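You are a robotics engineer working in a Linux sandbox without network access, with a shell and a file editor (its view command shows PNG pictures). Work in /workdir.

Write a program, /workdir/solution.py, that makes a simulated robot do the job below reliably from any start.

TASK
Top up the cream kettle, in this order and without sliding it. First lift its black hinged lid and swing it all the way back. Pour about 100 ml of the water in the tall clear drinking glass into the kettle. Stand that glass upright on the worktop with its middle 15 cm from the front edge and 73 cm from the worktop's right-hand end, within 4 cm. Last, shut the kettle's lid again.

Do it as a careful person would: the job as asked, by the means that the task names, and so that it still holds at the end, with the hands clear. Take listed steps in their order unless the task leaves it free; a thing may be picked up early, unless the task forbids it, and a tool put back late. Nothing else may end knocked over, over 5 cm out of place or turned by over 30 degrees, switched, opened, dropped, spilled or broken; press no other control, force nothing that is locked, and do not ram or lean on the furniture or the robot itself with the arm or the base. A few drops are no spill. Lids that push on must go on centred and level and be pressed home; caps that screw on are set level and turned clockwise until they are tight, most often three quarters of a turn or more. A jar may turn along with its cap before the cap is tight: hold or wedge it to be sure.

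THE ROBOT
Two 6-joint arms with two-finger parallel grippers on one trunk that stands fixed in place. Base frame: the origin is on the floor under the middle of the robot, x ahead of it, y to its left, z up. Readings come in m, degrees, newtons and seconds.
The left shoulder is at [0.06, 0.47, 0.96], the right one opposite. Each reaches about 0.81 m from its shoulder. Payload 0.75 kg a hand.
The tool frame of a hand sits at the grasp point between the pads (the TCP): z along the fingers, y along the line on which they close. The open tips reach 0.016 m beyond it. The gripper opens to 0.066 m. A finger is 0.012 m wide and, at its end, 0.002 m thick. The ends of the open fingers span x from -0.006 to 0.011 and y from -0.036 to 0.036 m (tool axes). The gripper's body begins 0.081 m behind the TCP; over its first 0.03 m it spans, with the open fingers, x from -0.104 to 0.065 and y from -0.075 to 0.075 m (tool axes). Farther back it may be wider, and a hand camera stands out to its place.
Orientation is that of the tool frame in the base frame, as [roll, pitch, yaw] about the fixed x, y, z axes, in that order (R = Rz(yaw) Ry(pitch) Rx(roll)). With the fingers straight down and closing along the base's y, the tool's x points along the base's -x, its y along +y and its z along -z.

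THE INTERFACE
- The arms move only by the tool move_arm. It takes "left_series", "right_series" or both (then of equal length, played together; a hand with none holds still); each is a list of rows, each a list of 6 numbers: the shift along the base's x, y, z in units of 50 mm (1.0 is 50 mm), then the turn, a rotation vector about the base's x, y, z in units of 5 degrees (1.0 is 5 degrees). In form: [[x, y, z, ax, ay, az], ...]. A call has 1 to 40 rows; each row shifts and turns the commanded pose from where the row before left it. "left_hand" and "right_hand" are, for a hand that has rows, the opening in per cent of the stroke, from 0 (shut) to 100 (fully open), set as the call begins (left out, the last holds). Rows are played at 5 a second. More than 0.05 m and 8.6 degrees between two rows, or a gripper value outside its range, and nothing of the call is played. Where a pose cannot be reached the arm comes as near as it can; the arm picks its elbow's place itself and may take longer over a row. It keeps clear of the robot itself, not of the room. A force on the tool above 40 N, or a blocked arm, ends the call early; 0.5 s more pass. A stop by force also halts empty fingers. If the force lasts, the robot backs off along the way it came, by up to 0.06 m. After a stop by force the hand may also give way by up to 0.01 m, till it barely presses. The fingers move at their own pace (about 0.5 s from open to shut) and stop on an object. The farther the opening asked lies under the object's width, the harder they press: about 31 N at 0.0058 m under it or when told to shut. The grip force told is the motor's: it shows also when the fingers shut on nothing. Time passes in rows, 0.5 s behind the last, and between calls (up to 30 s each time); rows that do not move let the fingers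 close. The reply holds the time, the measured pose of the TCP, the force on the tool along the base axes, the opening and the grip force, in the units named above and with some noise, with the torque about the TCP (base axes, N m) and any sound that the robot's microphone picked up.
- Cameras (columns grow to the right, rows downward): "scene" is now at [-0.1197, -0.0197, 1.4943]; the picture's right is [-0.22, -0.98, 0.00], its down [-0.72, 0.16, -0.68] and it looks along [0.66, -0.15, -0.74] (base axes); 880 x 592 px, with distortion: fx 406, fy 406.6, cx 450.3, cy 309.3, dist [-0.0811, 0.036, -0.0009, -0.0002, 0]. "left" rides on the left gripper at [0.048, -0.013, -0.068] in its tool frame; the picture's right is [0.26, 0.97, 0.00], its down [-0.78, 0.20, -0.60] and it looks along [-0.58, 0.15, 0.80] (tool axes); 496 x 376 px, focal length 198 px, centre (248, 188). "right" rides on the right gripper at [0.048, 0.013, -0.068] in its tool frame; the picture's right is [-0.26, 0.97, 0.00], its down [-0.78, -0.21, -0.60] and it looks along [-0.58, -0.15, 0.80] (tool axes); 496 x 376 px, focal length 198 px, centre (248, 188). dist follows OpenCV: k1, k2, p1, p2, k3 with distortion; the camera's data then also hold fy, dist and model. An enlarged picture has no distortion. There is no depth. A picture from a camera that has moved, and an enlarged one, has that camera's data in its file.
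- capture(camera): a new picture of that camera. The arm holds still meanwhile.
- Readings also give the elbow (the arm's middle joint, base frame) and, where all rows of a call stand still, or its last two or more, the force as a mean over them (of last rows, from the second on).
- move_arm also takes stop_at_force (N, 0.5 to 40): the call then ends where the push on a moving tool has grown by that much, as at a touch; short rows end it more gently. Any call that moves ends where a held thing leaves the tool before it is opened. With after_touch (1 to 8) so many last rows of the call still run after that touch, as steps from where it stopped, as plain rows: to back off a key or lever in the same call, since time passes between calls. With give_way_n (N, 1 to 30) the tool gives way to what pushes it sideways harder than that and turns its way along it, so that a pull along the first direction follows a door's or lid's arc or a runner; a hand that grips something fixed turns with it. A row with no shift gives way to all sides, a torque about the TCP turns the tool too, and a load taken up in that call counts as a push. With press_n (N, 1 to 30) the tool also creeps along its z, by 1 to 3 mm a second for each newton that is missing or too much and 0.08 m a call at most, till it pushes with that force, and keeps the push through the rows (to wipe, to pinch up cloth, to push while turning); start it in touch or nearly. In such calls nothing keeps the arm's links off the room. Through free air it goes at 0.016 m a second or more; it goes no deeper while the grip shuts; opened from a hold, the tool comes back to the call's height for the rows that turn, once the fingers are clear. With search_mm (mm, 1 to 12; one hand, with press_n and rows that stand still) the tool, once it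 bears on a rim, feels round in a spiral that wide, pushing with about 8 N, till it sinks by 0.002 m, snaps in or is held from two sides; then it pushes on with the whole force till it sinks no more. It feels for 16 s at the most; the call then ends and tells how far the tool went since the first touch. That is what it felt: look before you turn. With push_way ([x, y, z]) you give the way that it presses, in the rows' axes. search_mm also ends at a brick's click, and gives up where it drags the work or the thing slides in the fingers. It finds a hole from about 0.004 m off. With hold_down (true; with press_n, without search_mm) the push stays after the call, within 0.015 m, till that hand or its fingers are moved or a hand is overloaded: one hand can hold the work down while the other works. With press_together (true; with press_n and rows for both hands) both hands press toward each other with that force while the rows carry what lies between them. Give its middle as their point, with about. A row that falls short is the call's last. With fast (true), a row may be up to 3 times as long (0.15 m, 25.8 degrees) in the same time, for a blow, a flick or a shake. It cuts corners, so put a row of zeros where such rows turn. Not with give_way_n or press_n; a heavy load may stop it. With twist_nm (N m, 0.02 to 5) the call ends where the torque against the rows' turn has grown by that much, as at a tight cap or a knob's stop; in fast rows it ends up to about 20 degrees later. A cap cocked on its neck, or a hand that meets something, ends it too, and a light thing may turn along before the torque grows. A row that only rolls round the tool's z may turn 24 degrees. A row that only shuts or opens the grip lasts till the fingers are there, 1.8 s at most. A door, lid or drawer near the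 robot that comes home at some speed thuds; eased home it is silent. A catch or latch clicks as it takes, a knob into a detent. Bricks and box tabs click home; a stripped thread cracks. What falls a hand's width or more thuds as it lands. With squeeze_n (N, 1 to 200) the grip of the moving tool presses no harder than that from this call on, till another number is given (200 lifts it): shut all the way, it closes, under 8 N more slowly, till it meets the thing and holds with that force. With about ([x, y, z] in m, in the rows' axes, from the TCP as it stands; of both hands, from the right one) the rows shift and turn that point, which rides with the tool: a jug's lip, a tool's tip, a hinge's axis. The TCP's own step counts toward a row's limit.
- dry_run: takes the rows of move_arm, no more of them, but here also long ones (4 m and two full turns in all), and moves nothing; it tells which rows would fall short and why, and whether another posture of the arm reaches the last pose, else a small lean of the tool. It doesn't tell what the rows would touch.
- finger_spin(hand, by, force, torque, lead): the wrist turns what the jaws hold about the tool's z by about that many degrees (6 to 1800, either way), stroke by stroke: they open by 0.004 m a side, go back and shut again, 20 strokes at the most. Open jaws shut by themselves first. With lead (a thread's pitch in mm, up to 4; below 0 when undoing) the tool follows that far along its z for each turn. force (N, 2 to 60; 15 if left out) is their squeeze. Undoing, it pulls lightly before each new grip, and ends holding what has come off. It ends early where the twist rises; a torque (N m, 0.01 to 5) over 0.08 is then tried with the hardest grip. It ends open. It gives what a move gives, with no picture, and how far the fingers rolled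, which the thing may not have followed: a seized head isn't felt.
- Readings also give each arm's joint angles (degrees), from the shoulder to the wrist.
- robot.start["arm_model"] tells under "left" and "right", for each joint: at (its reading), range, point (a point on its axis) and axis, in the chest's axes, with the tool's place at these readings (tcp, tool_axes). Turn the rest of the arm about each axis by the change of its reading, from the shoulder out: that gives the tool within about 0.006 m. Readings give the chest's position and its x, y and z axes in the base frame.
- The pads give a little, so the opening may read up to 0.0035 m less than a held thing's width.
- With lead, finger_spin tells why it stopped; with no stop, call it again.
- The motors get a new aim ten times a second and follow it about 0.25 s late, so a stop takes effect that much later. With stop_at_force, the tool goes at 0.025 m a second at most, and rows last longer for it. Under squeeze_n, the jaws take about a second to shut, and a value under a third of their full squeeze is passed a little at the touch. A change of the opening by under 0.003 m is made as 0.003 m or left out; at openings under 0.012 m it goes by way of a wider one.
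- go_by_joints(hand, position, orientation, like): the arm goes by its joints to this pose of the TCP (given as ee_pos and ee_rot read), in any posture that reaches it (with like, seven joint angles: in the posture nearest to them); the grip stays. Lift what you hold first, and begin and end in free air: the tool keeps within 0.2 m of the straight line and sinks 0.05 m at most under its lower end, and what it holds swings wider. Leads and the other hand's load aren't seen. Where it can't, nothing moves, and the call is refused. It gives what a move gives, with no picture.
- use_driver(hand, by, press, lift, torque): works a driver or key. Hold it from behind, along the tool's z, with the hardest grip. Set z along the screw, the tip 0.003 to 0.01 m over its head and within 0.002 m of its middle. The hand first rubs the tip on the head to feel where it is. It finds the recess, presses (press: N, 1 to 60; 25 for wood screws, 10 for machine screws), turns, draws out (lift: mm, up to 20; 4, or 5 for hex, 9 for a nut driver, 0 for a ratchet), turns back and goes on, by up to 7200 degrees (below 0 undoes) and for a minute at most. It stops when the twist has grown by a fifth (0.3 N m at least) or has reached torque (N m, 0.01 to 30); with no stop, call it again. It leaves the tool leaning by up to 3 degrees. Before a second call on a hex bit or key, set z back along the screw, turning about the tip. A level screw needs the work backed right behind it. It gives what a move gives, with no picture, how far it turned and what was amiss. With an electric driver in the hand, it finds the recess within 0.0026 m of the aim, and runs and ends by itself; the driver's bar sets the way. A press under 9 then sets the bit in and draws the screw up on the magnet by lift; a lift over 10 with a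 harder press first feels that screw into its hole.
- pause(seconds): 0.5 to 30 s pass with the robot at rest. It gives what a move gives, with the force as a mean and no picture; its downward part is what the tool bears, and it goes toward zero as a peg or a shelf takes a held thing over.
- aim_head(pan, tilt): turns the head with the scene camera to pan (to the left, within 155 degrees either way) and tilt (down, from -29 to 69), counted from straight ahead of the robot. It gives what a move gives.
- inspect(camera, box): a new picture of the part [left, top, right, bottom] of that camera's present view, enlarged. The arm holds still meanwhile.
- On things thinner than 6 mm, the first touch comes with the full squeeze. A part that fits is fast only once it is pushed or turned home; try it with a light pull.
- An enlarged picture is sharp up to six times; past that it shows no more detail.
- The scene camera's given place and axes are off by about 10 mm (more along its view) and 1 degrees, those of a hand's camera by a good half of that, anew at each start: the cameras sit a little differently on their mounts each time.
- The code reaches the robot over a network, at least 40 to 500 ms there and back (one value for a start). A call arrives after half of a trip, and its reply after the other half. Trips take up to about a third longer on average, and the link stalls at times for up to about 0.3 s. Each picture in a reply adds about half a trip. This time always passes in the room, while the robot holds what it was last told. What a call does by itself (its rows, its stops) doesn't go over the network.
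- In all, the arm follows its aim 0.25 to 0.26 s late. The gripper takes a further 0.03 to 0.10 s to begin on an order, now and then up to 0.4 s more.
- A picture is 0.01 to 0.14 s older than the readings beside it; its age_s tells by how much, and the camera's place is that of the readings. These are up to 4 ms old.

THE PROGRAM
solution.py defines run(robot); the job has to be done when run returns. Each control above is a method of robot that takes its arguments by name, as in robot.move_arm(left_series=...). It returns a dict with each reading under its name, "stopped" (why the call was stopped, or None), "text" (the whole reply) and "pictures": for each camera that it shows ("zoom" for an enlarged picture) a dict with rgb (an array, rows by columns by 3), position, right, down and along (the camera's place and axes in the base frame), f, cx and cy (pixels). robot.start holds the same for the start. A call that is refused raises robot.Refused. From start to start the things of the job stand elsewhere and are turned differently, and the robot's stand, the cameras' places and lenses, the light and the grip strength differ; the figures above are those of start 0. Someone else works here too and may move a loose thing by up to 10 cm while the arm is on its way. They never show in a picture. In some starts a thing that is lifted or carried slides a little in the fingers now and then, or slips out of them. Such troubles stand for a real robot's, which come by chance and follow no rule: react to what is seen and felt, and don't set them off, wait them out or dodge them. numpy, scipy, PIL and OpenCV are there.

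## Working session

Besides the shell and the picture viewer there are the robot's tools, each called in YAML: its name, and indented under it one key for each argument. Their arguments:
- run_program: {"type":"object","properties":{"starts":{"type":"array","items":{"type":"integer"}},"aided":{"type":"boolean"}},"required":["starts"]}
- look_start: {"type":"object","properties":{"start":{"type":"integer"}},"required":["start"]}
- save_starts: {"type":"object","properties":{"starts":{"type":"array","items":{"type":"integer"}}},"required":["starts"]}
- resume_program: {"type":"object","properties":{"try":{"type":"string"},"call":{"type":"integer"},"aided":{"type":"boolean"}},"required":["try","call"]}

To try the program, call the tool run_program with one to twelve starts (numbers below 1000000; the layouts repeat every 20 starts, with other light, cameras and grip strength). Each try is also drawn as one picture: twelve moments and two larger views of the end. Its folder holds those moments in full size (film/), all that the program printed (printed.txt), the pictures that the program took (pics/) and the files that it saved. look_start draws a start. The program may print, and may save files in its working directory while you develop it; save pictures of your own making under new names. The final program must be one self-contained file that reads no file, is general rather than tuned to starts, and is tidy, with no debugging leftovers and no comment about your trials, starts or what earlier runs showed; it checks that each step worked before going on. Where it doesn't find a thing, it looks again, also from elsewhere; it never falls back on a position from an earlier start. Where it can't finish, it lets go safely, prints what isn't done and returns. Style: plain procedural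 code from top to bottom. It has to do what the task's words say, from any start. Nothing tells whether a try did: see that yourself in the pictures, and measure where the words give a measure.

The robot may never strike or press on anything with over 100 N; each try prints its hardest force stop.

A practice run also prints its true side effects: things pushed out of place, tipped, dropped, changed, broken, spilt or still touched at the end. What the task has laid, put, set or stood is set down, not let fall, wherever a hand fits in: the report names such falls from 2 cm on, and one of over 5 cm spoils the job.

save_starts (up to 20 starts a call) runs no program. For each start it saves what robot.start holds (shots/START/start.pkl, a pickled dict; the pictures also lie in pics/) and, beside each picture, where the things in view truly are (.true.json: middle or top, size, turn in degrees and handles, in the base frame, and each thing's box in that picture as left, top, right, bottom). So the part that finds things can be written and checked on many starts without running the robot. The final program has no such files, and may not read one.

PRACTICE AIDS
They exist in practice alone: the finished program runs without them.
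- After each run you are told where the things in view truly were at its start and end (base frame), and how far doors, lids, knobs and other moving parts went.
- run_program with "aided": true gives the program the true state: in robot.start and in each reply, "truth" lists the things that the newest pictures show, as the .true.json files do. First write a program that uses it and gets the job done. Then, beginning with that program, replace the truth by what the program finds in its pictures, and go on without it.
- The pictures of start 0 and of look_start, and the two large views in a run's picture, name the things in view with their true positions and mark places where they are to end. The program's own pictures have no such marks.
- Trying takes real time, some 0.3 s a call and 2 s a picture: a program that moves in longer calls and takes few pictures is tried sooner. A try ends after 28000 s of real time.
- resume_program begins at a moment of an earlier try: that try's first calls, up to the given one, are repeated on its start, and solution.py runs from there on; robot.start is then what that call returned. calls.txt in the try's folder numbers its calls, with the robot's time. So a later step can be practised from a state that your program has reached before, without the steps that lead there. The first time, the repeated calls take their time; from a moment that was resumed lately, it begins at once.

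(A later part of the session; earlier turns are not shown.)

```bash
cd /workdir && cat src/c_vision.py src/d_find.py
```

```text
# ---------------------------------------------------------------- fitting outlines to pictures
# A shape is a function of the eye's place in the shape's own frame and of one free measure.
# It returns strokes: points, directions along the outline, directions toward the brighter side,
# which points show, and whether the stroke is a thin dark line instead of an edge.
# A placing is [x, y, z, yaw, lean about x, lean about y, free measure].

def project(cam, P):
    d = np.asarray(P, float) - cam["position"]
    depth = np.maximum(d @ cam["along"], 1e-3)
    x, y = d @ cam["right"] / depth, d @ cam["down"] / depth
    if cam.get("dist") is not None:
        k1, k2, p1, p2, k3 = cam["dist"]
        r2 = np.minimum(x * x + y * y, 2.5)
        s = 1 + k1 * r2 + k2 * r2 ** 2 + k3 * r2 ** 3
        x, y = x * s + 2 * p1 * x * y + p2 * (r2 + 2 * x * x), y * s + p1 * (r2 + 2 * y * y) + 2 * p2 * x * y
    return np.stack([cam["cx"] + cam["f"] * x, cam["cy"] + cam.get("fy", cam["f"]) * y], -1)


def camera_axes(cam):
    return np.stack([cam["right"], cam["down"], cam["along"]], 1)


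def with_pose(cam, position, axes):
    return {**cam, "position": position, "right": axes[:, 0], "down": axes[:, 1], "along": axes[:, 2]}


def pixels_per_metre(cam, P):
    return cam["f"] / max(np.median((P - cam["position"]) @ cam["along"]), 0.02)


def shades(cam, blur, channels=(0, 1, 2)):
    """Log brightness, smoothed, with the masked parts blanked."""
    kept, key = cam.setdefault("shades", {}), (round(blur, 1), *channels)
    if key not in kept:
        image = np.log(cam["rgb"][..., channels].astype(np.float32).mean(2) + 20)
        kept[key] = cv2.GaussianBlur(image, (0, 0), key[0])
        if "mask" in cam:
            kept[key][cam["mask"]] = np.nan
    return kept[key]


def sample(image, uv):
    rows = np.clip(uv, -9, 9999).reshape(-1, uv.shape[-2], 2).astype(np.float32)
    return np.concatenate([cv2.remap(image, rows[k:k + 30000], None, cv2.INTER_LINEAR, borderValue=np.nan)
                           for k in range(0, len(rows), 30000)]).reshape(uv.shape[:-1])


def axes_of(placing):
    return rotation([placing[4], placing[5], 0]) @ turn(Z, placing[3])


def outline(cam, shape, placing):
    """The shape's points in the room and in the picture, their normals there, and their kinds."""
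    R = axes_of(placing)
    strokes = shape((cam["position"] - placing[:3]) @ R, placing[6])
    P, T, N = (np.concatenate([np.broadcast_to(s[k], s[0].shape) for s in strokes]) @ R.T for k in range(3))
    shows, line = (np.concatenate([np.broadcast_to(s[k], len(s[0])) for s in strokes]) for k in (3, 4))
    P = P + placing[:3]
    uv = project(cam, P)
    normal = unit(project(cam, P + 1e-3 * unit(T)) - uv)[:, ::-1] * [-1, 1]
    normal *= np.sign(((project(cam, P + 1e-3 * unit(N)) - uv) * normal).sum(1))[:, None]
    return P, uv, normal, shows, line


def contrast(cam, uv, normal, line, width, scale):
    """How strongly the picture shows the wanted edge or dark line at the pixels uv[..., point, 2]."""
    found = np.zeros(uv.shape[:-1], np.float32)
    if not line.all():
        image, at, step = shades(cam, max(0.7, width / 2)), uv[..., ~line, :], normal[~line] * max(1.0, width)
        found[..., ~line] = sample(image, at + step) - sample(image, at - step)
    if line.any():
        image, at = shades(cam, max(0.6, 0.0005 * scale), [2]), uv[..., line, :]
        step = normal[line] * max(1.8, 0.0025 * scale)
        found[..., line] = np.minimum(sample(image, at + step), sample(image, at - step)) - sample(image, at)
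    return found


def search(cam, shape, placing, shifts, width, cap=0.35):
    """Scores for the shape moved by each of the shifts: each point that should show counts for or
    against it. width is the slack in metres, cap the contrast that counts in full."""
    P, _, normal, shows, line = outline(cam, shape, placing)
    scale = pixels_per_metre(cam, P)
    if not shows.any():
        return np.zeros(len(shifts))
    P, normal, line = P[shows], normal[shows], line[shows]
    scores = []
    for part in np.array_split(shifts, len(shifts) // 8000 + 1):
        found = contrast(cam, project(cam, P + part[:, None]), normal, line, width * scale, scale) / cap
        scores.append((np.clip(np.nan_to_num(found), np.where(line, 0, -1), 1) - 0.4).sum(1))
    return np.concatenate(scores)


def fit(cam, shape, first, expected, spread, reaches):
    """Draws the shape onto the picture's edges, starting from the placing first and held to the
    expected one within the spread. Returns the placing and, for each point that should show,
    whether the picture bears it out (NaN where it is hidden or out of the picture)."""
    x, spread = np.array(first, float), np.asarray(spread, float)
    for reach in reaches:
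        P, uv, normal, shows, line = outline(cam, shape, x)
        scale = pixels_per_metre(cam, P)
        step = max(0.4, reach * scale / 20)
        offsets = np.arange(-20, 21) * step
        found = contrast(cam, uv + offsets[:, None, None] * normal, normal, line, 2 * step, scale)
        shows = shows & np.isfinite(found[20])
        found = np.nan_to_num(found)
        peak = np.clip((found * np.exp(-0.5 * (offsets[:, None] / (16 * step)) ** 2)).argmax(0), 1, 39)
        a, b, c = (found[peak + k, np.arange(len(uv))] for k in (-1, 0, 1))
        shift = offsets[peak] + step * np.clip(0.5 * (a - c) / np.minimum(a - 2 * b + c, -1e-6), -1, 1)
        target = uv + normal * shift[:, None]
        trust = np.clip(b / 0.25, 0, 1) * (b > 0.04) * shows
        slack = max(reach * scale / 4, 0.6)

        def misses(placing):
            return ((outline(cam, shape, placing)[1] - target) * normal).sum(1)

        for _ in range(3):
            miss = misses(x)
            slope = np.stack([(misses(x + 0.01 * d) - miss) * 100 for d in np.diag(spread)], 1)
            weight = trust / (2 * slack * (1 + (miss / slack) ** 2)) ** 2
            x -= spread * np.linalg.solve(slope.T @ (slope * weight[:, None]) + np.eye(len(x)),
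                                          slope.T @ (weight * miss) + (x - expected) / spread)
    return x, np.where(shows, (np.abs(misses(x)) < max(0.001 * scale, 1)) & (trust > 0.25), np.nan)


def share(borne_out):
    """The part of the points in view that the picture bears out; too few in view count as missing."""
    return np.nansum(borne_out) / max(np.isfinite(borne_out).sum(), min(0.4 * len(borne_out), 50))


def shifted(placing, shift):
    return placing + np.r_[shift, 0, 0, 0, 0]


# ---------------------------------------------------------------- shapes

def arc(radius, z, degrees):
    """Points of a level circle, the directions along it and the directions outward."""
    a = np.radians(degrees)
    out = np.stack([np.cos(a), np.sin(a), 0 * a], 1)
    return out * np.reshape(radius, (-1, 1)) + np.reshape(z, (-1, 1)) * Z, np.cross(Z, out), out


def straight(a, b, brighter, count, first=0.05, last=0.95, shows=True):
    a, b = np.array(a), np.array(b)
    return a + (b - a) * np.linspace(first, last, count)[:, None], b - a, np.array(brighter, float), shows, False


def glass_shape(eye, depth):
    """The rim, about the origin, and the water's surface this far below it."""
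    around = np.arange(0, 360, 7.5)
    return [(*arc(RIM_R, 0, around), True, True), (*arc(BORE_R, -depth, around), True, False)]


def rim_shape(eye, _):
    return glass_shape(eye, 0)[:1]


def water_shape(eye, depth):
    return glass_shape(eye, depth)[1:]


def finger_shape(eye, _):
    """The open fingers' edges, about the place that the hand camera should have on its mount."""
    strokes = []
    for s in ([1, 1, 1], [1, -1, 1]):
        top, low = np.array([0.0093, 0.0347, 0.016]) * s, np.array([-0.0006, 0.0333, 0.016]) * s
        strokes += [straight(top, np.multiply([0.0234, 0.061, -0.05], s), X, 16, 0.04, 0.4),
                    straight(low, np.multiply([-0.0231, 0.0393, -0.05], s), np.multiply([-1, -1, 0], s), 16, 0.04, 0.7),
                    straight(top - Y * s * 0.0012, low, np.multiply([0, -1, 1], s), 6, 0.2, 0.8)]
    return [(stroke[0] - [0.0475, 0, -0.0678], *stroke[1:]) for stroke in strokes]


def sight_is_free(P, eye, distance_to):
    way = P[:, None] + np.linspace(0.012, 0.2, 32)[:, None] * unit(eye - P)[:, None]
    return distance_to(way).min(1) > 0


def body_strokes(eye):
    """The cream body's two sides, and the black ring at its foot."""
    toward, away = bearing(eye), np.hypot(eye[0], eye[1])
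    z = np.linspace(0.04, 0.165, 14)
    lean = (0.0819 - 0.112 * eye[2]) / away
    strokes = []
    for s in (1, -1):
        P, _, out = arc(0.0819 - 0.112 * z, z, toward + s * np.degrees(np.arccos(np.clip(lean, -1, 1))) + 0 * z)
        strokes.append((P, Z - 0.112 * out, -out, lean < 0.9, False))
    front, low_enough = np.linspace(-60, 60, 21), eye[2] - 0.01 < 1.6 * (away - 0.07)
    return strokes + [(*arc(0.0785, 0.0145, toward + front)[:2], Z, np.cos(np.radians(front)) > lean + 0.1, False),
                      (*arc(0.0779, 0, toward + front), low_enough, False)]


def dome_strokes(eye):
    """The shut lid's outline: its flat dome behind, the steel band in front, and its straight edge."""
    around, axes = np.linspace(-128, 128, 49), np.array([0.059, 0.009])
    P, T, out = arc(axes[0], 0.198, around)
    N = unit(np.cross(T, eye - P))
    reach = unit(np.c_[(N * out).sum(1), N[:, 2]] * axes) * axes
    dome, band = arc(reach[:, 0], 0.198 + reach[:, 1], around)[0], arc(0.0589, 0.194, around)[0]
    shows, z = sees_into_spout(eye), 0.2025 if eye[0] > -0.04 else 0.1975
    return [(np.where(((dome - band) * N).sum(1, keepdims=True) > 0, dome, band), T, N, True, False),
            straight([-0.0411, -0.026, z], [-0.0411, 0.026, z], X, 10, shows=shows),
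            *(straight([-0.0414, s * 0.032, 0.199], [-0.0414, s * 0.04, 0.199], -X, 4, shows=shows) for s in (1, -1))]


def sees_into_spout(eye):
    return eye[0] < 0.1 * abs(eye[1]) or eye[2] - RIM_Z > np.hypot(eye[0], eye[1])


def spout_and_handle_strokes(eye):
    """The dark inside of the spout, and the handle."""
    strokes = [straight([-0.045, s * 0.0285, 0.1955], [-0.07, s * 0.008, 0.1955], [-1, s, 0], 10, shows=sees_into_spout(eye))
               for s in (1, -1)]
    bend = np.radians([0, 30, 60, 90])
    x = np.r_[0.072, 0.088, 0.1003 + 0.022 * np.sin(bend), np.linspace(0.123, 0.1263, 6), 0.097 + 0.03 * np.cos(bend)]
    z = np.r_[0.1772, 0.1782, 0.1573 + 0.022 * np.cos(bend), np.linspace(0.145, 0.0834, 6), 0.0711 - 0.03 * np.sin(bend)]
    core = np.stack([x, 0 * x, z], 1)
    T = np.gradient(core, axis=0)
    for s in (1, -1):
        out = s * unit(np.cross(T, eye - core))
        P = core + 0.0111 * out
        shows = sight_is_free(P, eye, lambda Q: to_corner(np.hypot(Q[..., 0], Q[..., 1]) - 0.083 + 0.1 * Q[..., 2],
                                                          Q[..., 2] - 0.204))
        strokes.append((P, T, out, shows, False))
    return strokes


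def lid_edge(radius, z, front):
    """Points round the lid at one height, which is cut straight in front, as for arc."""
    side, half = np.linspace(50, np.degrees(np.arccos(front / radius)) - 2, 14), np.sqrt(radius ** 2 - front ** 2)
    cut = np.broadcast_arrays(*straight([front, -half, z], [front, half, z], -X, 14)[:3])
    return [np.vstack(pair) for pair in zip(arc(radius, z, np.r_[-side, side]), cut)]


def lid_strokes(eye, lid):
    """The lid's own outline when it stands at this angle: its rounded edge, or the plug under it."""
    swing = turn(Y, lid)
    (edge, T, out), plug = lid_edge(0.0565, 0.198, -0.038), lid_edge(0.051, 0.189, -0.034)[0]
    N = unit(np.cross(T, (eye - HINGE) @ swing + HINGE - edge))
    N *= np.sign((N * out).sum(1))[:, None]
    edge = edge + 0.002 * N
    P = np.where(((edge - plug) * N).sum(1, keepdims=True) > 0, edge, plug)
    return [((P - HINGE) @ swing.T + HINGE, T @ swing.T, N @ swing.T, True, False)]


def about_top(strokes):
    return [(stroke[0] - Z * RIM_Z, *stroke[1:]) for stroke in strokes]


def kettle_shape(eye, lid):
    """The kettle about the middle of its mouth, with the lid at this angle."""
    eye = eye + Z * RIM_Z
    strokes = body_strokes(eye) + spout_and_handle_strokes(eye)
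    if lid < 20:
        return about_top(strokes + dome_strokes(eye))
    strokes.append((*arc(MOUTH_R, 0.1945, np.linspace(-128, 128, 49)), True, False))
    strokes = [(P, T, N, shows & sight_is_free(P, eye, lambda Q: to_lid(Q, LID_OPEN) - 0.003), line)
               for P, T, N, shows, line in strokes]
    return about_top(strokes + lid_strokes(eye, lid))


def jug_shape(eye, _):
    """What looks alike however the kettle is turned: its body, and the dark top's near edge."""
    eye = eye + Z * RIM_Z
    return about_top(body_strokes(eye) + [(*arc(0.058, 0.1935, bearing(eye) + np.linspace(-70, 70, 15)), True, False)])


def fittings_shape(eye, lid):
    """What tells how the kettle is turned."""
    eye = eye + Z * RIM_Z
    return about_top(spout_and_handle_strokes(eye) + (lid_strokes(eye, lid) if lid >= 20 else dome_strokes(eye)[1:]))


# ---------------------------------------------------------------- finding things in pictures

def remounted(cam, error):
    """The head camera with the error of its mount, a shift and a turn in its own axes, made good."""
    A = camera_axes(cam)
    return with_pose(cam, cam["position"] + A @ error[:3], A @ rotation(error[3:]))


def top_view(cam, xs, ys, channels=(0, 1, 2)):
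    """The picture as seen from straight above the worktop; rows go along x, columns along y."""
    return sample(shades(cam, 0.6, channels), project(cam, grid(xs, ys, [WORKTOP_Z]).reshape(len(xs), len(ys), 3)))


def worktop_corner(cam):
    """The front edge, a dark band between the orange cupboards and the top, and the right end."""
    xs, ys = np.arange(0.1, 0.55, 0.002), np.arange(-0.3, 0.2, 0.005)
    light = np.ma.median(np.ma.masked_invalid(top_view(cam, xs, ys)), 1)
    orange = np.ma.median(np.ma.masked_invalid(top_view(cam, xs, ys, [0]) - top_view(cam, xs, ys, [2])), 1)
    band = (light[20:] - light[16:-4] + light[:-20] - light[4:-16] + 3 * (orange[:-20] - orange[20:])).filled(0)
    k = band.argmax() + 10
    k += (light[k + 2:k + 22] - light[k:k + 20]).argmax() + 1
    edge = xs[k] - 0.015
    xs, ys = edge + np.arange(0.03, 0.25, 0.004), np.arange(-0.85, -0.3, 0.002)
    light = np.ma.median(np.ma.masked_invalid(top_view(cam, xs, ys)), 0)
    orange = np.ma.median(np.ma.masked_invalid(top_view(cam, xs, ys, [0]) - top_view(cam, xs, ys, [2])), 0)
    step = (light[6:] - light[:-6] + 2 * (orange[6:] - orange[:-6])).filled(0)
    return (edge, ys[step.argmax() + 3]) if band.max() > 0.4 and step.max() > 0.15 else None


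def head_mount_error(cams):
    """The error of the head camera's mount under which its pictures of the worktop agree."""
    xs, ys = np.arange(0.3, 0.7, 0.002), np.arange(-0.55, 0.6, 0.002)
    views = [top_view(cam, xs, ys) for cam in cams]
    grain = [np.uint8(np.clip(128 + 500 * np.nan_to_num(v - cv2.GaussianBlur(v, (0, 0), 4)), 0, 255)) for v in views]
    matches = []
    for i in range(len(cams)):
        both = cv2.erode(np.uint8(np.isfinite(views[i] + views[i - 1])), np.ones((41, 41)), borderValue=0)
        here = cv2.goodFeaturesToTrack(grain[i], 400, 0.002, 10, mask=both)
        if here is not None:
            there, tracked, _ = cv2.calcOpticalFlowPyrLK(grain[i], grain[i - 1], here, None)
            matches.append([(cam, (np.c_[[xs[0], ys[0]] + 0.002 * px[:, 0, ::-1], np.full(len(px), WORKTOP_Z)]
                                   - cam["position"])[tracked[:, 0] > 0] @ camera_axes(cam))
                            for cam, px in ((cams[i], here), (cams[i - 1], there))])

    def misses(error, slack):
        out = [error / spread]
        for (first, a), (second, b) in matches:
            first, second = remounted(first, error), remounted(second, error)
            ray = a @ camera_axes(first).T
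            seen = (first["position"] + ray * (WORKTOP_Z - first["position"][2]) / ray[:, 2:]
                    - second["position"]) @ camera_axes(second)
            out.append((seen[:, :2] / seen[:, 2:] - b[:, :2] / b[:, 2:]).ravel() * second["f"] / slack)
        return np.concatenate(out)

    error, spread = np.zeros(6), np.array([0.01, 0.01, 0.015, 1, 1, 1])
    for slack in (3, 1, 0.4, 0.25):
        error = least_squares(misses, error, loss="cauchy", x_scale=spread, args=(slack,)).x
    return error


def likely_places(cam, room, shape, height, step, count):
    """The best few places on the worktop for a round shape at this height, best first."""
    shifts = grid(np.arange(0.02, 0.4, step), np.arange(-0.06, 0.06, step), [0])
    middles = [np.array([room["edge"], y, WORKTOP_Z + height]) for y in room["end"] + np.arange(0.06, 1.0, 0.12)]
    scores = np.concatenate([search(cam, shape, np.r_[m, 0, 0, 0, 0], shifts, step) for m in middles])
    places = np.concatenate([m + shifts for m in middles])
    found = []
    for _ in range(count):
        found.append(places[scores.argmax()])
        scores[np.linalg.norm(places - found[-1], axis=1) < 0.04] = -np.inf
    return found


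def kettle_in_zoom(cam, top, lid):
    """The kettle's placing near this place of its mouth, and the share of its outline that shows."""
    spread = [0.02, 0.02, 0.004, 10, 0.4, 0.4, 0.01]
    x = np.r_[top, 0, 0, 0, lid]
    x = fit(cam, jug_shape, x, x, spread, (0.012, 0.006, 0.003))[0]
    turns = [np.r_[x[:3], yaw, x[4:]] for yaw in np.arange(-180, 180, 4)]
    x = max(turns, key=lambda t: search(cam, fittings_shape, t, np.zeros((1, 3)), 0.004)[0])
    spread[6] = 8 if lid else 0.01
    x, borne_out = fit(cam, kettle_shape, x, np.r_[top, x[3], 0, 0, lid], spread, (0.012, 0.008, 0.005, 0.003, 0.002))
    return x, share(borne_out)


def around(cam, place, span, step):
    """Shifts within the span: fine across the line of sight to this place, coarse along it."""
    ahead = unit(place - cam["position"])
    across = unit(np.cross(ahead, Z))
    sideways = np.arange(-span, span + 1e-6, step)
    return grid(sideways, sideways, np.linspace(-span, span, 11)) @ [across, np.cross(ahead, across), ahead]


def without_arms(cam, balls):
    """The enlarged picture with all that is black and lies near these balls masked."""
    light = cv2.GaussianBlur(cam["rgb"].mean(2).astype(np.float32), (0, 0), 2)
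    near = np.zeros(light.shape, np.uint8)
    for middle, radius in balls:
        if (middle - cam["position"]) @ cam["along"] > 0.1:
            reach = (radius + 0.02) * pixels_per_metre(cam, middle[None])
            cv2.circle(near, [int(v) for v in project(cam, middle)], int(reach), 1, -1)
    dark = near * (light < 0.5 * np.percentile(light, 70))
    dark = cv2.dilate(cv2.erode(dark, np.ones((11, 11))), np.ones((23, 23)))
    return {**cam, "mask": dark > 0, "shades": {}}


def rim_in_zoom(cam, expected, span, lean):
    """The placing of a glass whose rim lies within the span of the expected one, and leans from it
    by about so many degrees; and the share of the rim that shows."""
    shifts = around(cam, expected[:3], span, 0.001)
    x = shifted(expected, shifts[search(cam, rim_shape, expected, shifts, 0.001).argmax()])
    x, borne_out = fit(cam, rim_shape, x, expected, [span, span, span, 1, lean, lean, 1], (0.004, 0.003, 0.0015, 0.001))
    return x, share(borne_out)


def water_in_zoom(cam, x, lean, depths):
    """How far below the rim of the upright glass x the water lies, and the share of its edge that shows."""
    across = unit(np.cross(x[:3] - cam["position"], Z))
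    down = -axes_of(x)[:, 2]
    shifts = grid(np.linspace(-0.002, 0.002, 9) * lean, np.arange(*depths, 0.001)) @ [across, down]
    x = np.r_[x[:6], 0]
    x[6] = shifts[search(cam, water_shape, x, shifts, 0.001, 0.2).argmax()] @ down
    x, borne_out = fit(cam, glass_shape, x, x, [0.003] * 3 + [1, lean, lean, 0.05], (0.004, 0.003, 0.002, 0.001))
    return x, share(np.split(borne_out, 2)[1])


def glass_from_hand(cam, expected, span):
    """The same from a hand camera, for a glass whose water level is known."""
    shifts = around(cam, expected[:3], span, 0.0015)
    spread = [span, span, span, 1, 3, 3, 0.002]
    fits = []
    for shape in (rim_shape, water_shape):
        x = shifted(expected, shifts[search(cam, shape, expected, shifts, 0.0015, 0.25).argmax()])
        x, borne_out = fit(cam, glass_shape, x, expected, spread, (0.006, 0.004, 0.002, 0.001))
        fits.append((x, *(share(half) for half in np.split(borne_out, 2))))
    return max(fits, key=lambda f: f[1] + f[2])


def nominal_mount(hand):
    """Where the hand camera should sit in the tool frame, and its axes there."""
    side = INWARD[hand]
    right = unit([-0.2588 * side, 0.9659, 0])
    along = unit([-0.5760, -0.1543 * side, 0.8027])
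    along = unit(along - right * (along @ right))
    return np.array([0.0475, 0.0131 * side, -0.0678]), np.stack([right, np.cross(along, right), along], 1)


def hand_mount(hand, pictures):
    """The hand camera's true place and axes in the tool frame, from the open fingers in its
    pictures, and the share of their edges that bears this out."""
    place, axes = nominal_mount(hand)
    cam = with_pose({**pictures[0], "rgb": np.mean([p["rgb"] for p in pictures], 0), "shades": {}}, place, axes)
    expected = np.r_[place * [1, 0, 1], 0, 0, 0, 0]
    shifts = grid(*[np.arange(-0.024, 0.0241, 0.002)] * 3)
    x = shifted(expected, shifts[search(cam, finger_shape, expected, shifts, 0.002, 0.6).argmax()])
    x, borne_out = fit(cam, finger_shape, x, expected, [0.005] * 3 + [0.4] * 4, (0.004, 0.002, 0.001))
    return expected[:3] + axes_of(x).T @ (place - x[:3]), axes_of(x).T @ axes, share(borne_out)


def from_hand(hand, picture, mount):
    """A hand camera's picture with its true mount, and with the open fingers masked."""
    place, axes = nominal_mount(hand)
    R = camera_axes(picture) @ axes.T
    tcp = picture["position"] - R @ place
    cam = with_pose(picture, tcp + R @ mount[0], R @ mount[1])
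    finger = np.array([[.0115, .0347, .018], [-.002, .032, .018], [-.025, .037, -.05], [-.02, .09, -.05],
                       [.03, .07, -.045], [.021, .048, -.02]])
    mask = np.zeros(picture["rgb"].shape[:2], np.uint8)
    for s in (1, -1):
        cv2.fillPoly(mask, [np.int32(project(cam, tcp + finger * [1, s, 1] @ R.T))], 1)
    return {**cam, "mask": mask > 0, "shades": {}}


def kettle_from_hand(cam, expected):
    """The kettle's placing as a hand camera sees it, and the share of its outline that shows."""
    shifts = grid(*[np.arange(-0.03, 0.0301, 0.003)] * 3)
    x = shifted(expected, shifts[search(cam, kettle_shape, expected, shifts, 0.003).argmax()])
    x, borne_out = fit(cam, kettle_shape, x, expected, [0.02] * 3 + [3.5] * 3 + [0.01], (0.012, 0.008, 0.005, 0.003, 0.002))
    return x, share(borne_out)
```

```bash
cd /workdir && cat src/e_move.py src/f_job.py src/z_dbg.py src/mk.sh
```

```text
# ---------------------------------------------------------------- moving and looking

def call(bot, name, **arguments):
    """Calls the robot, and keeps its readings and what it heard."""
    reply = getattr(bot["robot"], name)(**arguments)
    bot["now"] = {**bot["now"], **reply}
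    bot["heard"] += [line for line in reply["text"].splitlines() if "heard" in line]
    return reply


def pose(bot, hand):
    return (np.array(bot["now"][hand + "_ee_pos"]),
            Rotation.from_euler("xyz", bot["now"][hand + "_ee_rot"], degrees=True).as_matrix())


def joints(bot, hand):
    return np.delete(bot["now"][hand + "_joint angles"], 2)


def posture_of(bot, hand):
    return int(joints(bot, hand)[4] < 0)


def width(bot, hand):
    return bot["now"][hand + "_gripper_width"]


def against_friction(bot, hand, p, R):
    """The path with each joint sent ahead by its play wherever it turns back, and by its sag."""
    q, _, wrist, _ = arm_joints(hand, p, R)
    q, held_out = q[posture_of(bot, hand)], np.linalg.norm((wrist - SHOULDER[hand])[:, :2], axis=1)
    p, R, first = p.copy(), R.copy(), bot["play"][hand]
    for k in range(1, len(p)):
        bot["play"][hand] = np.clip(bot["play"][hand] + np.clip((q[k] - q[k - 1]) / 0.03, -1, 1), -1, 1)
        lead = JOINT_PLAY * (bot["play"][hand] - first)
        lead[1] -= SHOULDER_SAG * (held_out[k] - held_out[0])
        plain, ahead = arm_pose(hand, q[k]), arm_pose(hand, q[k] + lead)
        p[k], R[k] = p[k] + ahead[0] - plain[0], ahead[1] @ plain[1].T @ R[k]
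    return p, R


def play(bot, hand, p, R, speed, rate, **options):
    """Takes the tool from where it is through the poses, easing in and out. speed and rate are the
    metres and degrees that a row may have. Returns why it was stopped, or None."""
    here, axes = pose(bot, hand)
    p, R = np.vstack([here, p]), np.concatenate([axes[None], np.reshape(R, (-1, 3, 3))])
    shifts, turns = np.diff(p, axis=0), turn_between(R[:-1], R[1:])
    effort = np.maximum(np.linalg.norm(shifts, axis=1) / speed, np.linalg.norm(turns, axis=1) / rate) + 1e-6
    count = int(effort.sum()) + 3
    pace = np.minimum(np.minimum(np.arange(count) + 1, count - np.arange(count)), 3)
    pace = np.r_[0, pace, [0] * min(count // 5, 3)]
    at = np.interp(np.cumsum(pace) / pace.sum() * effort.sum(), np.cumsum(np.r_[0, effort]), np.arange(len(p)))
    k = np.minimum(at.astype(int), len(shifts) - 1)
    part = (at - k)[:, None]
    P, Q = against_friction(bot, hand, p[k] + part * shifts[k], rotation(part * turns[k]) @ R[k])
    rows = np.hstack([np.diff(P, axis=0) / 0.05, turn_between(Q[:-1], Q[1:]) / 5])
    for first in range(0, len(rows), 40):
        stopped = call(bot, "move_arm", **{hand + "_series": rows[first:first + 40].tolist()}, **options)["stopped"]
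        if stopped:
            bot["play"][hand] = np.array([0, 1, 1, 0, 0, 0.0])
            return stopped
    dbg_move(bot, hand, here, axes, p[-1], R[-1])


def follow(bot, hand, p, R, speed=0.03, rate=6.0):
    """The same for a move that has to reach its end."""
    stopped = play(bot, hand, p, R, speed, rate)
    if stopped:
        raise Trouble(f"the {hand} arm was stopped: {stopped}")
    if np.linalg.norm(pose(bot, hand)[0] - np.reshape(p, (-1, 3))[-1]) > 0.035:
        raise Trouble(f"the {hand} arm did not get where it was sent")


def settle(bot, hand, p, R, within=(3, 3, 3), tries=4, speed=0.012):
    """Goes to the pose, to within so many millimetres along each of the tool's axes."""
    for _ in range(tries):
        here, axes = pose(bot, hand)
        if (1000 * np.abs((p - here) @ R) < within).all() and np.linalg.norm(turn_between(axes, R)) < 1.5:
            break
        follow(bot, hand, p, R, speed, 4.0)


def set_grip(bot, hand, opening, squeeze=200):
    call(bot, "move_arm", **{hand + "_series": [[0.0] * 6] * 4, hand + "_hand": opening}, squeeze_n=squeeze)


def balls_of(bot, hand):
    """The arm as it stands, as a list of middles and radii."""
    return list(zip(*arm_balls(hand, *pose(bot, hand), hand_balls(width(bot, hand)))))


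def travel(bot, room, hand, end, posture):
    """Moves an empty hand through free air to the pose, and first changes its wrist's posture if need be."""
    wanted = arm_joints(hand, *end)[0][posture]
    if np.abs(wanted - joints(bot, hand))[3:].max() > 60 or wanted[4] * joints(bot, hand)[4] < 0:
        fold(bot, room, hand)
        p, R = arm_pose(hand, folded(wanted))
        bot["play"][hand] = np.clip(bot["play"][hand] + folded(wanted) - joints(bot, hand), -1, 1)
        call(bot, "go_by_joints", hand=hand, position=p.tolist(), like=np.insert(folded(wanted), 2, 0).tolist(),
             orientation=Rotation.from_matrix(R).as_euler("xyz", degrees=True).tolist())
    fly(bot, room, hand, end)


def fly(bot, room, hand, end, hold=None):
    balls = hand_balls(width(bot, hand)) if hold is None else loaded_balls(hold)
    route = plan_route(room, hand, posture_of(bot, hand), pose(bot, hand), end, balls, balls_of(bot, OTHER[hand]))
    if route is None:
        raise Trouble(f"the {hand} arm has no clear way")
    follow(bot, hand, route[0][1:], route[1][1:], 0.03 if hold is None else 0.022)


def is_folded(bot, hand):
    return np.abs(folded(joints(bot, hand)) - joints(bot, hand)).max() < 25


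def fold(bot, room, hand):
    """Takes an empty hand up and back, clear of the work and of the head camera's view."""
    if not is_folded(bot, hand):
        fly(bot, room, hand, arm_pose(hand, folded(joints(bot, hand))))


def head_picture(bot):
    bot["view"] = remounted(call(bot, "capture", camera="scene")["pictures"]["scene"], bot["head"])
    return bot["view"]


def aim_head(bot, pan, tilt):
    call(bot, "aim_head", pan=float(pan), tilt=float(tilt))
    return head_picture(bot)


def head_zoom(bot, place, reach):
    """An enlarged picture of all within the reach of this place."""
    for _ in range(2):
        view = bot["view"]
        middle, half = project(view, place), reach * pixels_per_metre(view, place[None])
        size = np.array(view["rgb"].shape[1::-1])
        if (middle > half).all() and (middle < size - half).all():
            break
        way = unit(place - view["position"])
        aim_head(bot, bearing(way), np.clip(-np.degrees(np.arcsin(way[2])), -25, 65))
    box = np.r_[np.maximum(middle - half, 0), np.minimum(middle + half, size)]
    return remounted(call(bot, "inspect", camera="scene", box=[int(v) for v in box])["pictures"]["zoom"], bot["head"])


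def hand_picture(bot, hand):
    """A picture from the open hand. The first few also tell how its camera is mounted."""
    picture = call(bot, "capture", camera=hand)["pictures"][hand]
    if bot["mount"][hand][2] < 0.85:
        bot["fingers"][hand].append(picture)
        tried = [hand_mount(hand, pictures) for pictures in (bot["fingers"][hand], [picture])]
        bot["mount"][hand] = max(tried + [bot["mount"][hand]], key=lambda mount: mount[2])
        dbg('mount', hand, bot["mount"][hand][0] - nominal_mount(hand)[0], [t[2] for t in tried])
    return from_hand(hand, picture, bot["mount"][hand])


def offset_of(bot, hand, seen, expected):
    """How far the tool's read place lies from its true one, and the turn from its true axes to its
    read ones, given where its camera sees a thing whose true placing is the expected one."""
    turned = axes_of(seen) @ axes_of(expected).T
    here = pose(bot, hand)[0]
    return here - expected[:3] - turned.T @ (here - seen[:3]), turned


# ---------------------------------------------------------------- the steps of the job

HEAD_POSES = ((-10, 38), (-25, 45), (10, 45), (-15, 28))


def survey(bot):
    """Calibrates the head camera and finds the worktop's corner."""
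    cams = [aim_head(bot, *aim) for aim in ((15, 56), (-25, 56), HEAD_POSES[0])]
    bot["head"] = head_mount_error(cams)
    bot["view"] = remounted(cams[2], bot["head"])
    corner = worktop_corner(remounted(cams[1], bot["head"]))
    for aim in HEAD_POSES:
        corner = corner or worktop_corner(aim_head(bot, aim[0] - 10, aim[1] + 15))
    if not corner:
        raise Trouble("the worktop's corner was not found")
    dbg('corner', corner, 'head', bot['head'])
    return {"edge": corner[0], "end": corner[1], "eye": bot["view"]["position"], "lid": 0.0, "glass": None}


def views(bot):
    """A new picture, and then more from other head poses for as long as they are asked for."""
    yield head_picture(bot)
    for aim in HEAD_POSES[::-1]:
        yield aim_head(bot, *aim)


def find_kettle(bot, room):
    for view in views(bot):
        for top in likely_places(view, room, jug_shape, RIM_Z, 0.005, 2):
            zoom = head_zoom(bot, top - Z * 0.05, 0.18)
            fits = [kettle_in_zoom(zoom, top, lid) for lid in (0, LID_OPEN)]
            x, shown = max(fits, key=lambda f: f[1])
            dbg('kettle', x, [f[1] for f in fits], pic=(zoom, kettle_shape, x))
            if shown > 0.5:
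                room.update(kettle=np.r_[x[:2], WORKTOP_Z], yaw=x[3], lid=min(round(x[6]), LID_OPEN))
                return
    raise Trouble("the kettle was not found")


def find_glass(bot, room):
    for view in views(bot):
        for rim in likely_places(view, room, rim_shape, GLASS_H, 0.002, 3):
            zoom = head_zoom(bot, rim - Z * 0.06, 0.1)
            x, rim_shown = rim_in_zoom(zoom, np.r_[rim, 0, 0, 0, 0], 0.006, 0.5)
            x, water_shown = water_in_zoom(zoom, x, 0.5, (0.02, GLASS_H - FLOOR_H))
            dbg('glass', x, rim_shown, water_shown, volume_at(x[6]), pic=(zoom, glass_shape, x))
            if rim_shown > 0.5 and water_shown > 0.4:
                foot = np.r_[x[:2], WORKTOP_Z]
                room.update(glass=foot, stood=foot, depth=x[6])
                return
    raise Trouble("the glass was not found")


def kettle_placing(room):
    return np.r_[room["kettle"] + Z * RIM_Z, room["yaw"], 0, 0, room["lid"]]


def check_kettle(bot, room, hand):
    """Makes sure that the kettle still stands where it was, with its lid up."""
    expected = kettle_placing(room)
    zoom = without_arms(head_zoom(bot, expected[:3] - Z * 0.05, 0.18), balls_of(bot, hand))
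    x, borne_out = fit(zoom, kettle_shape, expected, expected, [0.005] * 3 + [3, 0.4, 0.4, 3], (0.006, 0.003, 0.002))
    dbg('kettle check', x - expected, share(borne_out), share(borne_out[-42:]), pic=({**zoom, 'rgb': zoom['rgb'] * np.where(zoom['mask'][..., None], [1, .5, .5], 1)}, kettle_shape, x))
    if share(borne_out) < 0.4 or np.linalg.norm((x - expected)[:2]) > 0.008:
        raise Trouble("the kettle is not as it was")


def reach_for_knob(bot, room, above):
    """Brings an open hand to the lid's knob, or so far above it. Returns the hand and a function
    that gives its poses for a swing of the lid between two angles."""
    plans = [plan for plan in (plan_lid(room, hand) for hand in HANDS) if plan]
    if not plans:
        raise Trouble("neither hand can reach the lid's knob")
    _, hand, option, posture = max(plans, key=lambda plan: plan[0])
    knob, R = (part[0] for part in knob_path(room, option, [room["lid"]]))
    rise = R[:, 0] if room["lid"] else Z
    expected = kettle_placing(room)
    travel(bot, room, hand, (knob - R[:, 2] * 0.06 + rise * 0.04, R), posture)
    for back, up in ((0.04, 0.025), (0, above)):
        cam = hand_picture(bot, hand)
        seen, shown = kettle_from_hand(cam, expected)
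        off, turned = offset_of(bot, hand, seen, expected)
        dbg('knob look', hand, shown, off, turn_between(np.eye(3), turned), pic=(cam, kettle_shape, seen))
        if shown < (0.35 if room["lid"] else 0.5):
            raise Trouble("the kettle is not where it was")
        settle(bot, hand, knob + off - R[:, 2] * back + rise * up, turned @ R, (3, 3, 3) if up else (1.8, 1, 2))
    here, held = pose(bot, hand)

    def swing(first, last):
        p, Q = knob_path(room, option, np.linspace(first, last, 22)[1:])
        return here + (p - knob) @ turned.T, turned @ Q @ R.T @ turned.T @ held

    return hand, swing


def leave_lid(bot, room, hand):
    here, R = pose(bot, hand)
    follow(bot, hand, here - R[:, 2] * 0.06 + R[:, 0] * 0.025, R)
    dbg('released', bot['heard']); bot['heard'] = []
    fold(bot, room, hand)


def open_lid(bot, room):
    """Lifts the lid by its knob and swings it back. The last stretch goes past the lid's stop with
    a grip so light that it slips before the kettle moves."""
    hand, swing = reach_for_knob(bot, room, 0)
    set_grip(bot, hand, 0, 4)
    dbg('knob grip', width(bot, hand))
    if not 0.012 < width(bot, hand) < 0.03:
        raise Trouble("the lid's knob was missed")
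    follow(bot, hand, *swing(0, LID_OPEN - 8), 0.01, 3.5)
    dbg('swung', width(bot, hand), bot['now'][hand + '_grasp_force'], bot['now'][hand + '_ft_force'])
    play(bot, hand, *swing(LID_OPEN - 8, LID_OPEN + 5), 0.003, 2.0, squeeze_n=1)
    dbg('swung', width(bot, hand), bot['now'][hand + '_grasp_force'], bot['now'][hand + '_ft_force'], pic=(call(bot, "capture", camera=hand)["pictures"][hand], None, None))
    set_grip(bot, hand, 100)
    room["lid"] = LID_OPEN
    leave_lid(bot, room, hand)


def shut_lid(bot, room):
    """Tips the lid forward with the open fingers, which cannot drag the kettle, till it sinks shut."""
    hand, swing = reach_for_knob(bot, room, 0.006)
    follow(bot, hand, *swing(room["lid"], 35), 0.006, 3.0)
    room["lid"] = 0
    leave_lid(bot, room, hand)


def azimuth_at(room, grip, foot):
    score, azimuth = (part[grip[2], 0] for part in side_access(room, *grip[:2], foot[None]))
    if not np.isfinite(score):
        raise Trouble("the glass's place is out of reach")
    return azimuth


def take_glass(bot, room, grip):
    """Lines the open fingers up with the standing glass, grips it and lifts it."""
    hand, foot = grip[0], room["glass"]
    p, R = side_path(foot, azimuth_at(room, grip, foot))
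    travel(bot, room, hand, (p[0], R[0]), grip[2])
    expected = np.r_[foot + Z * GLASS_H, 0, 0, 0, room["depth"]]
    guess, span = expected, 0.024
    for k, least in ((1, 1.0), (1, 0.5), (2, 0.5)):
        cam = hand_picture(bot, hand)
        seen, rim_shown, water_shown = glass_from_hand(cam, guess, span)
        off, turned = offset_of(bot, hand, seen, expected)
        dbg('glass look', hand, rim_shown, water_shown, off, turn_between(np.eye(3), turned), seen[6], pic=(cam, glass_shape, seen))
        if rim_shown + water_shown < least:
            raise Trouble("the glass is not where it was")
        settle(bot, hand, p[k] + off, turned @ R[k], (3, 1, 3), 4 if k == 1 else 2)
        guess, span = shifted(expected, off), 0.009
    dbg('at glass', (pose(bot, hand)[0] - p[2] - off) @ R[2], bot['now'][hand + '_ft_force'])
    set_grip(bot, hand, 0)
    dbg('glass grip', width(bot, hand), bot['now'][hand + '_grasp_force'])
    if not holds_glass(bot, hand):
        raise Trouble("the glass was missed")
    bot.update(grip=grip, hold=side_hold())
    room["glass"] = None
    here, R = pose(bot, hand)
    follow(bot, hand, here + Z * LIFT, R, 0.008)
    look_at_held_glass(bot)


def holds_glass(bot, hand):
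    return 0.05 < width(bot, hand) < 0.0645


def look_at_held_glass(bot):
    """Measures how the upright glass lies in the hand. Returns the picture and the placing, or None."""
    hand, (foot, axes) = bot["grip"][0], bot["hold"]
    if not holds_glass(bot, hand):
        raise Trouble("the glass slipped out")
    p, R = pose(bot, hand)
    zoom = head_zoom(bot, p + R @ (foot + axes[:, 2] * 0.09), 0.105)
    p, R = pose(bot, hand)
    rim, axes = p + R @ (foot + axes[:, 2] * GLASS_H), R @ axes
    x, shown = rim_in_zoom(zoom, np.r_[rim, 0, swing_between(Z, axes[:, 2])[:2], 0], 0.025, 4)
    axis = axes_of(x)[:, 2]
    dbg('held', hand, (x[:3] - rim) * 1000, swing_between(axes[:, 2], axis), shown, width(bot, hand), pic=(zoom, rim_shape, x))
    if shown < 0.5:
        return None
    bot["hold"] = R.T @ (x[:3] - axis * GLASS_H - p), R.T @ rotation(swing_between(axes[:, 2], axis)) @ axes
    return zoom, x


def hover(bot, room, foot):
    """Brings the glass to just above this place, and returns its axes there."""
    hand = bot["grip"][0]
    axes = turn(Z, azimuth_at(room, bot["grip"], foot))
    fly(bot, room, hand, carrying(bot["hold"], foot + Z * LIFT, axes), bot["hold"])
    look_at_held_glass(bot)
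    settle(bot, hand, *carrying(bot["hold"], foot + Z * 0.015, axes), tries=2)
    return axes


def put_glass(bot, room, foot):
    """Stands the glass on the worktop, lets go and takes the hand away."""
    hand = bot["grip"][0]
    axes = hover(bot, room, foot)
    look_at_held_glass(bot)
    follow(bot, hand, *carrying(bot["hold"], foot + Z * 0.003, axes), 0.004)
    dbg('near', pose(bot, hand)[0] - carrying(bot["hold"], foot, axes)[0], bot['now'][hand + '_ft_force'])
    play(bot, hand, *carrying(bot["hold"], foot - Z * 0.01, axes), 0.003, 2.0, stop_at_force=7)
    dbg('down', pose(bot, hand)[0] - carrying(bot["hold"], foot, axes)[0], bot['now'][hand + '_ft_force'])
    room["glass"] = foot
    let_go(bot, room, hand)
    fold(bot, room, hand)


def let_go(bot, room, hand):
    """Opens the hand and draws it straight back."""
    set_grip(bot, hand, 100)
    bot["grip"] = None
    here, R = pose(bot, hand)
    follow(bot, hand, here - turn(Z, bearing(R[:, 2]))[:, 0] * 0.06 + Z * 0.01, R, 0.01)


def poured(room):
    return room["full"] - volume_at(room["depth"])


def tilt_of_glass(bot):
    return np.degrees(np.arccos((pose(bot, bot["grip"][0])[1] @ bot["hold"][1])[2, 2]))


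def tip_glass(bot, room, option, tilt):
    """Tilts the glass over the kettle as far as this, lets the water run, and rights it again.
    Returns the tilt that was reached."""
    hand, hold = bot["grip"][0], bot["hold"]
    brim = min(tilt_that_leaves(volume_at(room["depth"])), tilt) - 6
    try:
        follow(bot, hand, *pour_path(room, hold, option, np.linspace(0, brim, 20)), 0.02, 5.0)
        p, R = pour_path(room, hold, option, np.linspace(brim, tilt, 8))
        follow(bot, hand, p, R, 0.004, 1.0)
        dbg('pouring', tilt, pic=(head_zoom(bot, room['kettle'] + Z * .2, .18), None, None))
        call(bot, "pause", seconds=2.0)
        dbg('tilt', tilt, 'reached', tilt_of_glass(bot), pose(bot, hand)[0] - p[-1], bot['heard'])
        return tilt_of_glass(bot)
    finally:
        follow(bot, hand, *pour_path(room, hold, option, np.linspace(tilt_of_glass(bot), 0, 24)[1:]), 0.02, 5.0)


def pour(bot, room):
    """Pours what is missing, going by the tilt, and then reads the water level above the worktop."""
    hand = bot["grip"][0]
    score, option = plan_pour(room, bot["grip"], bot["hold"])
    if option is None:
        raise Trouble("the kettle cannot be reached with the glass")
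    dbg('pour plan', score, option)
    fly(bot, room, hand, [part[0] for part in pour_path(room, bot["hold"], option, [0])], bot["hold"])
    check_kettle(bot, room, hand)
    look_at_held_glass(bot)
    reached = tip_glass(bot, room, option, tilt_that_leaves(room["full"] - POUR_ML + 3) + room["lag"])
    likely = depth_of(held_at_tilt(reached - room["lag"]))
    room["depth"] = max(room["depth"], likely)
    hover(bot, room, room["stood"])
    look = look_at_held_glass(bot)
    if look:
        zoom = without_arms(look[0], balls_of(bot, hand))
        x, shown = water_in_zoom(zoom, look[1], 1, (likely - 0.015, min(likely + 0.012, GLASS_H - FLOOR_H)))
        dbg('level', shown, 'likely', volume_at(likely), 'seen', volume_at(x[6]), pic=({**zoom, 'rgb': zoom['rgb'] * np.where(zoom['mask'][..., None], [1, .5, .5], 1)}, glass_shape, x))
        if shown > 0.4:
            room["depth"] = x[6]
            room["lag"] = reached - tilt_that_leaves(volume_at(x[6]))
    dbg('poured', poured(room), 'lag', room['lag'])


def next_step(bot, room):
    """Looks round and does what is due. Returns True once nothing is left to do."""
    find_kettle(bot, room)
    find_glass(bot, room)
    room.setdefault("full", volume_at(room["depth"]))
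    to_pour = poured(room) < POUR_ML - 20
    dbg('STEP poured', poured(room), 'lid', room['lid'], 'to goal', room['glass'] - goal_of(room))
    if to_pour and not room["lid"]:
        open_lid(bot, room)
    elif to_pour and room["lid"] < LID_OPEN - 12:
        shut_lid(bot, room)
    elif to_pour or np.linalg.norm(room["glass"] - goal_of(room)) > 0.02:
        grip, foot = plan_carry(room, to_pour)
        take_glass(bot, room, grip)
        if foot is None:
            for _ in range(3):
                if poured(room) < POUR_ML - 12:
                    pour(bot, room)
            _, foot = plan_carry(room, False, grip)
        put_glass(bot, room, foot)
    elif room["lid"]:
        shut_lid(bot, room)
    else:
        return True


def recover(bot, room):
    """Stands a held glass back where it was taken, and takes both hands clear."""
    if bot["grip"] and holds_glass(bot, bot["grip"][0]):
        put_glass(bot, room, room["stood"])
    for hand in HANDS:
        if not is_folded(bot, hand):
            let_go(bot, room, hand)
            dbg('recover', pic=(head_picture(bot), None, None))
            here, R = pose(bot, hand)
            follow(bot, hand, here + Z * np.clip(WORKTOP_Z + 0.26 - here[2], 0.01, 0.16), R, 0.02)
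            fold(bot, room, hand)


def run(robot):
    bot = {"robot": robot, "now": robot.start, "heard": [], "head": np.zeros(6), "grip": None,
           "play": {hand: np.zeros(6) for hand in HANDS},
           "mount": {hand: (*nominal_mount(hand), 0.0) for hand in HANDS},
           "fingers": {hand: [robot.start["pictures"][hand]] for hand in HANDS}}
    room = survey(bot)
    room.update(lag=0.0)
    troubles = 0
    for _ in range(14):
        try:
            if next_step(bot, room):
                print("done")
                return
        except Trouble as trouble:
            dbg('TROUBLE', trouble, pic=(head_picture(bot), None, None))
            print(trouble)
            troubles += 1
            if troubles > 3: return
            try:
                recover(bot, room)
            except Trouble as trouble:
                dbg('TROUBLE IN RECOVERY', trouble); return


_n=[0]; _calls=[0]; _log=[]
_call=call
def call(bot,name,**a):
    _calls[0]+=1; r=_call(bot,name,**a)
    if r.get('stopped'): dbg('STOPPED',name,r['stopped'])
    return r
def dbg(*a,pic=None):
    np.set_printoptions(suppress=True,precision=4,linewidth=200)
    t=' '.join((str(round(float(v),3)) if isinstance(v,(float,np.floating)) else str(v)) for v in a).replace('np.float64','').replace('array','')
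    if pic:
        _n[0]+=1; cam,shape,x=pic; im=np.clip(255*(cam['rgb']/255)**0.75,0,255).astype(np.uint8)
        if shape:
            P,uv,n,shows,line=outline(cam,shape,x)
            for u in uv[shows]:
                if np.all(np.abs(u)<5000): cv2.circle(im,tuple(int(v) for v in np.round(u*16)),int(im.shape[1]/32),(0,255,0),-1,cv2.LINE_AA,4)
        cv2.imwrite(f'd{_n[0]:02d}_{a[0].replace(" ","_")}.jpg',im[...,::-1]); t=f'd{_n[0]:02d} '+t
        import pickle; pickle.dump(({k:(np.uint8(v) if k=='rgb' else v) for k,v in cam.items() if k!='shades'},x,_calls[0]),open(f'd{_n[0]:02d}.pkl','wb'))
    with open('log.txt','a') as f: f.write(f'[{_calls[0]}] {t}\n')
def dbg_move(bot,hand,p0,R0,p,R):
    k=posture_of(bot,hand); q0,q1,q=(arm_joints(hand,*x)[0][k] for x in ((p0,R0),(p,R),pose(bot,hand)))
    with open('moves.txt','a') as f: f.write(f"[{_calls[0]}] {hand} d {np.linalg.norm(p-p0)*1000:.0f} err {((pose(bot,hand)[0]-p)*1000).round(1)} q {q.round()[:3]} dq {(q1-q0).round(1)} qerr {(q-q1).round(2)} F {np.linalg.norm(bot['now'][hand+'_ft_force']):.0f} spare {arm_joints(hand,p,R)[3]*1000:.0f}\n")
#!/bin/bash
cd /workdir/src && cat [a-z]_*.py > ../solution.py && python3 -m py_compile ../solution.py
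```

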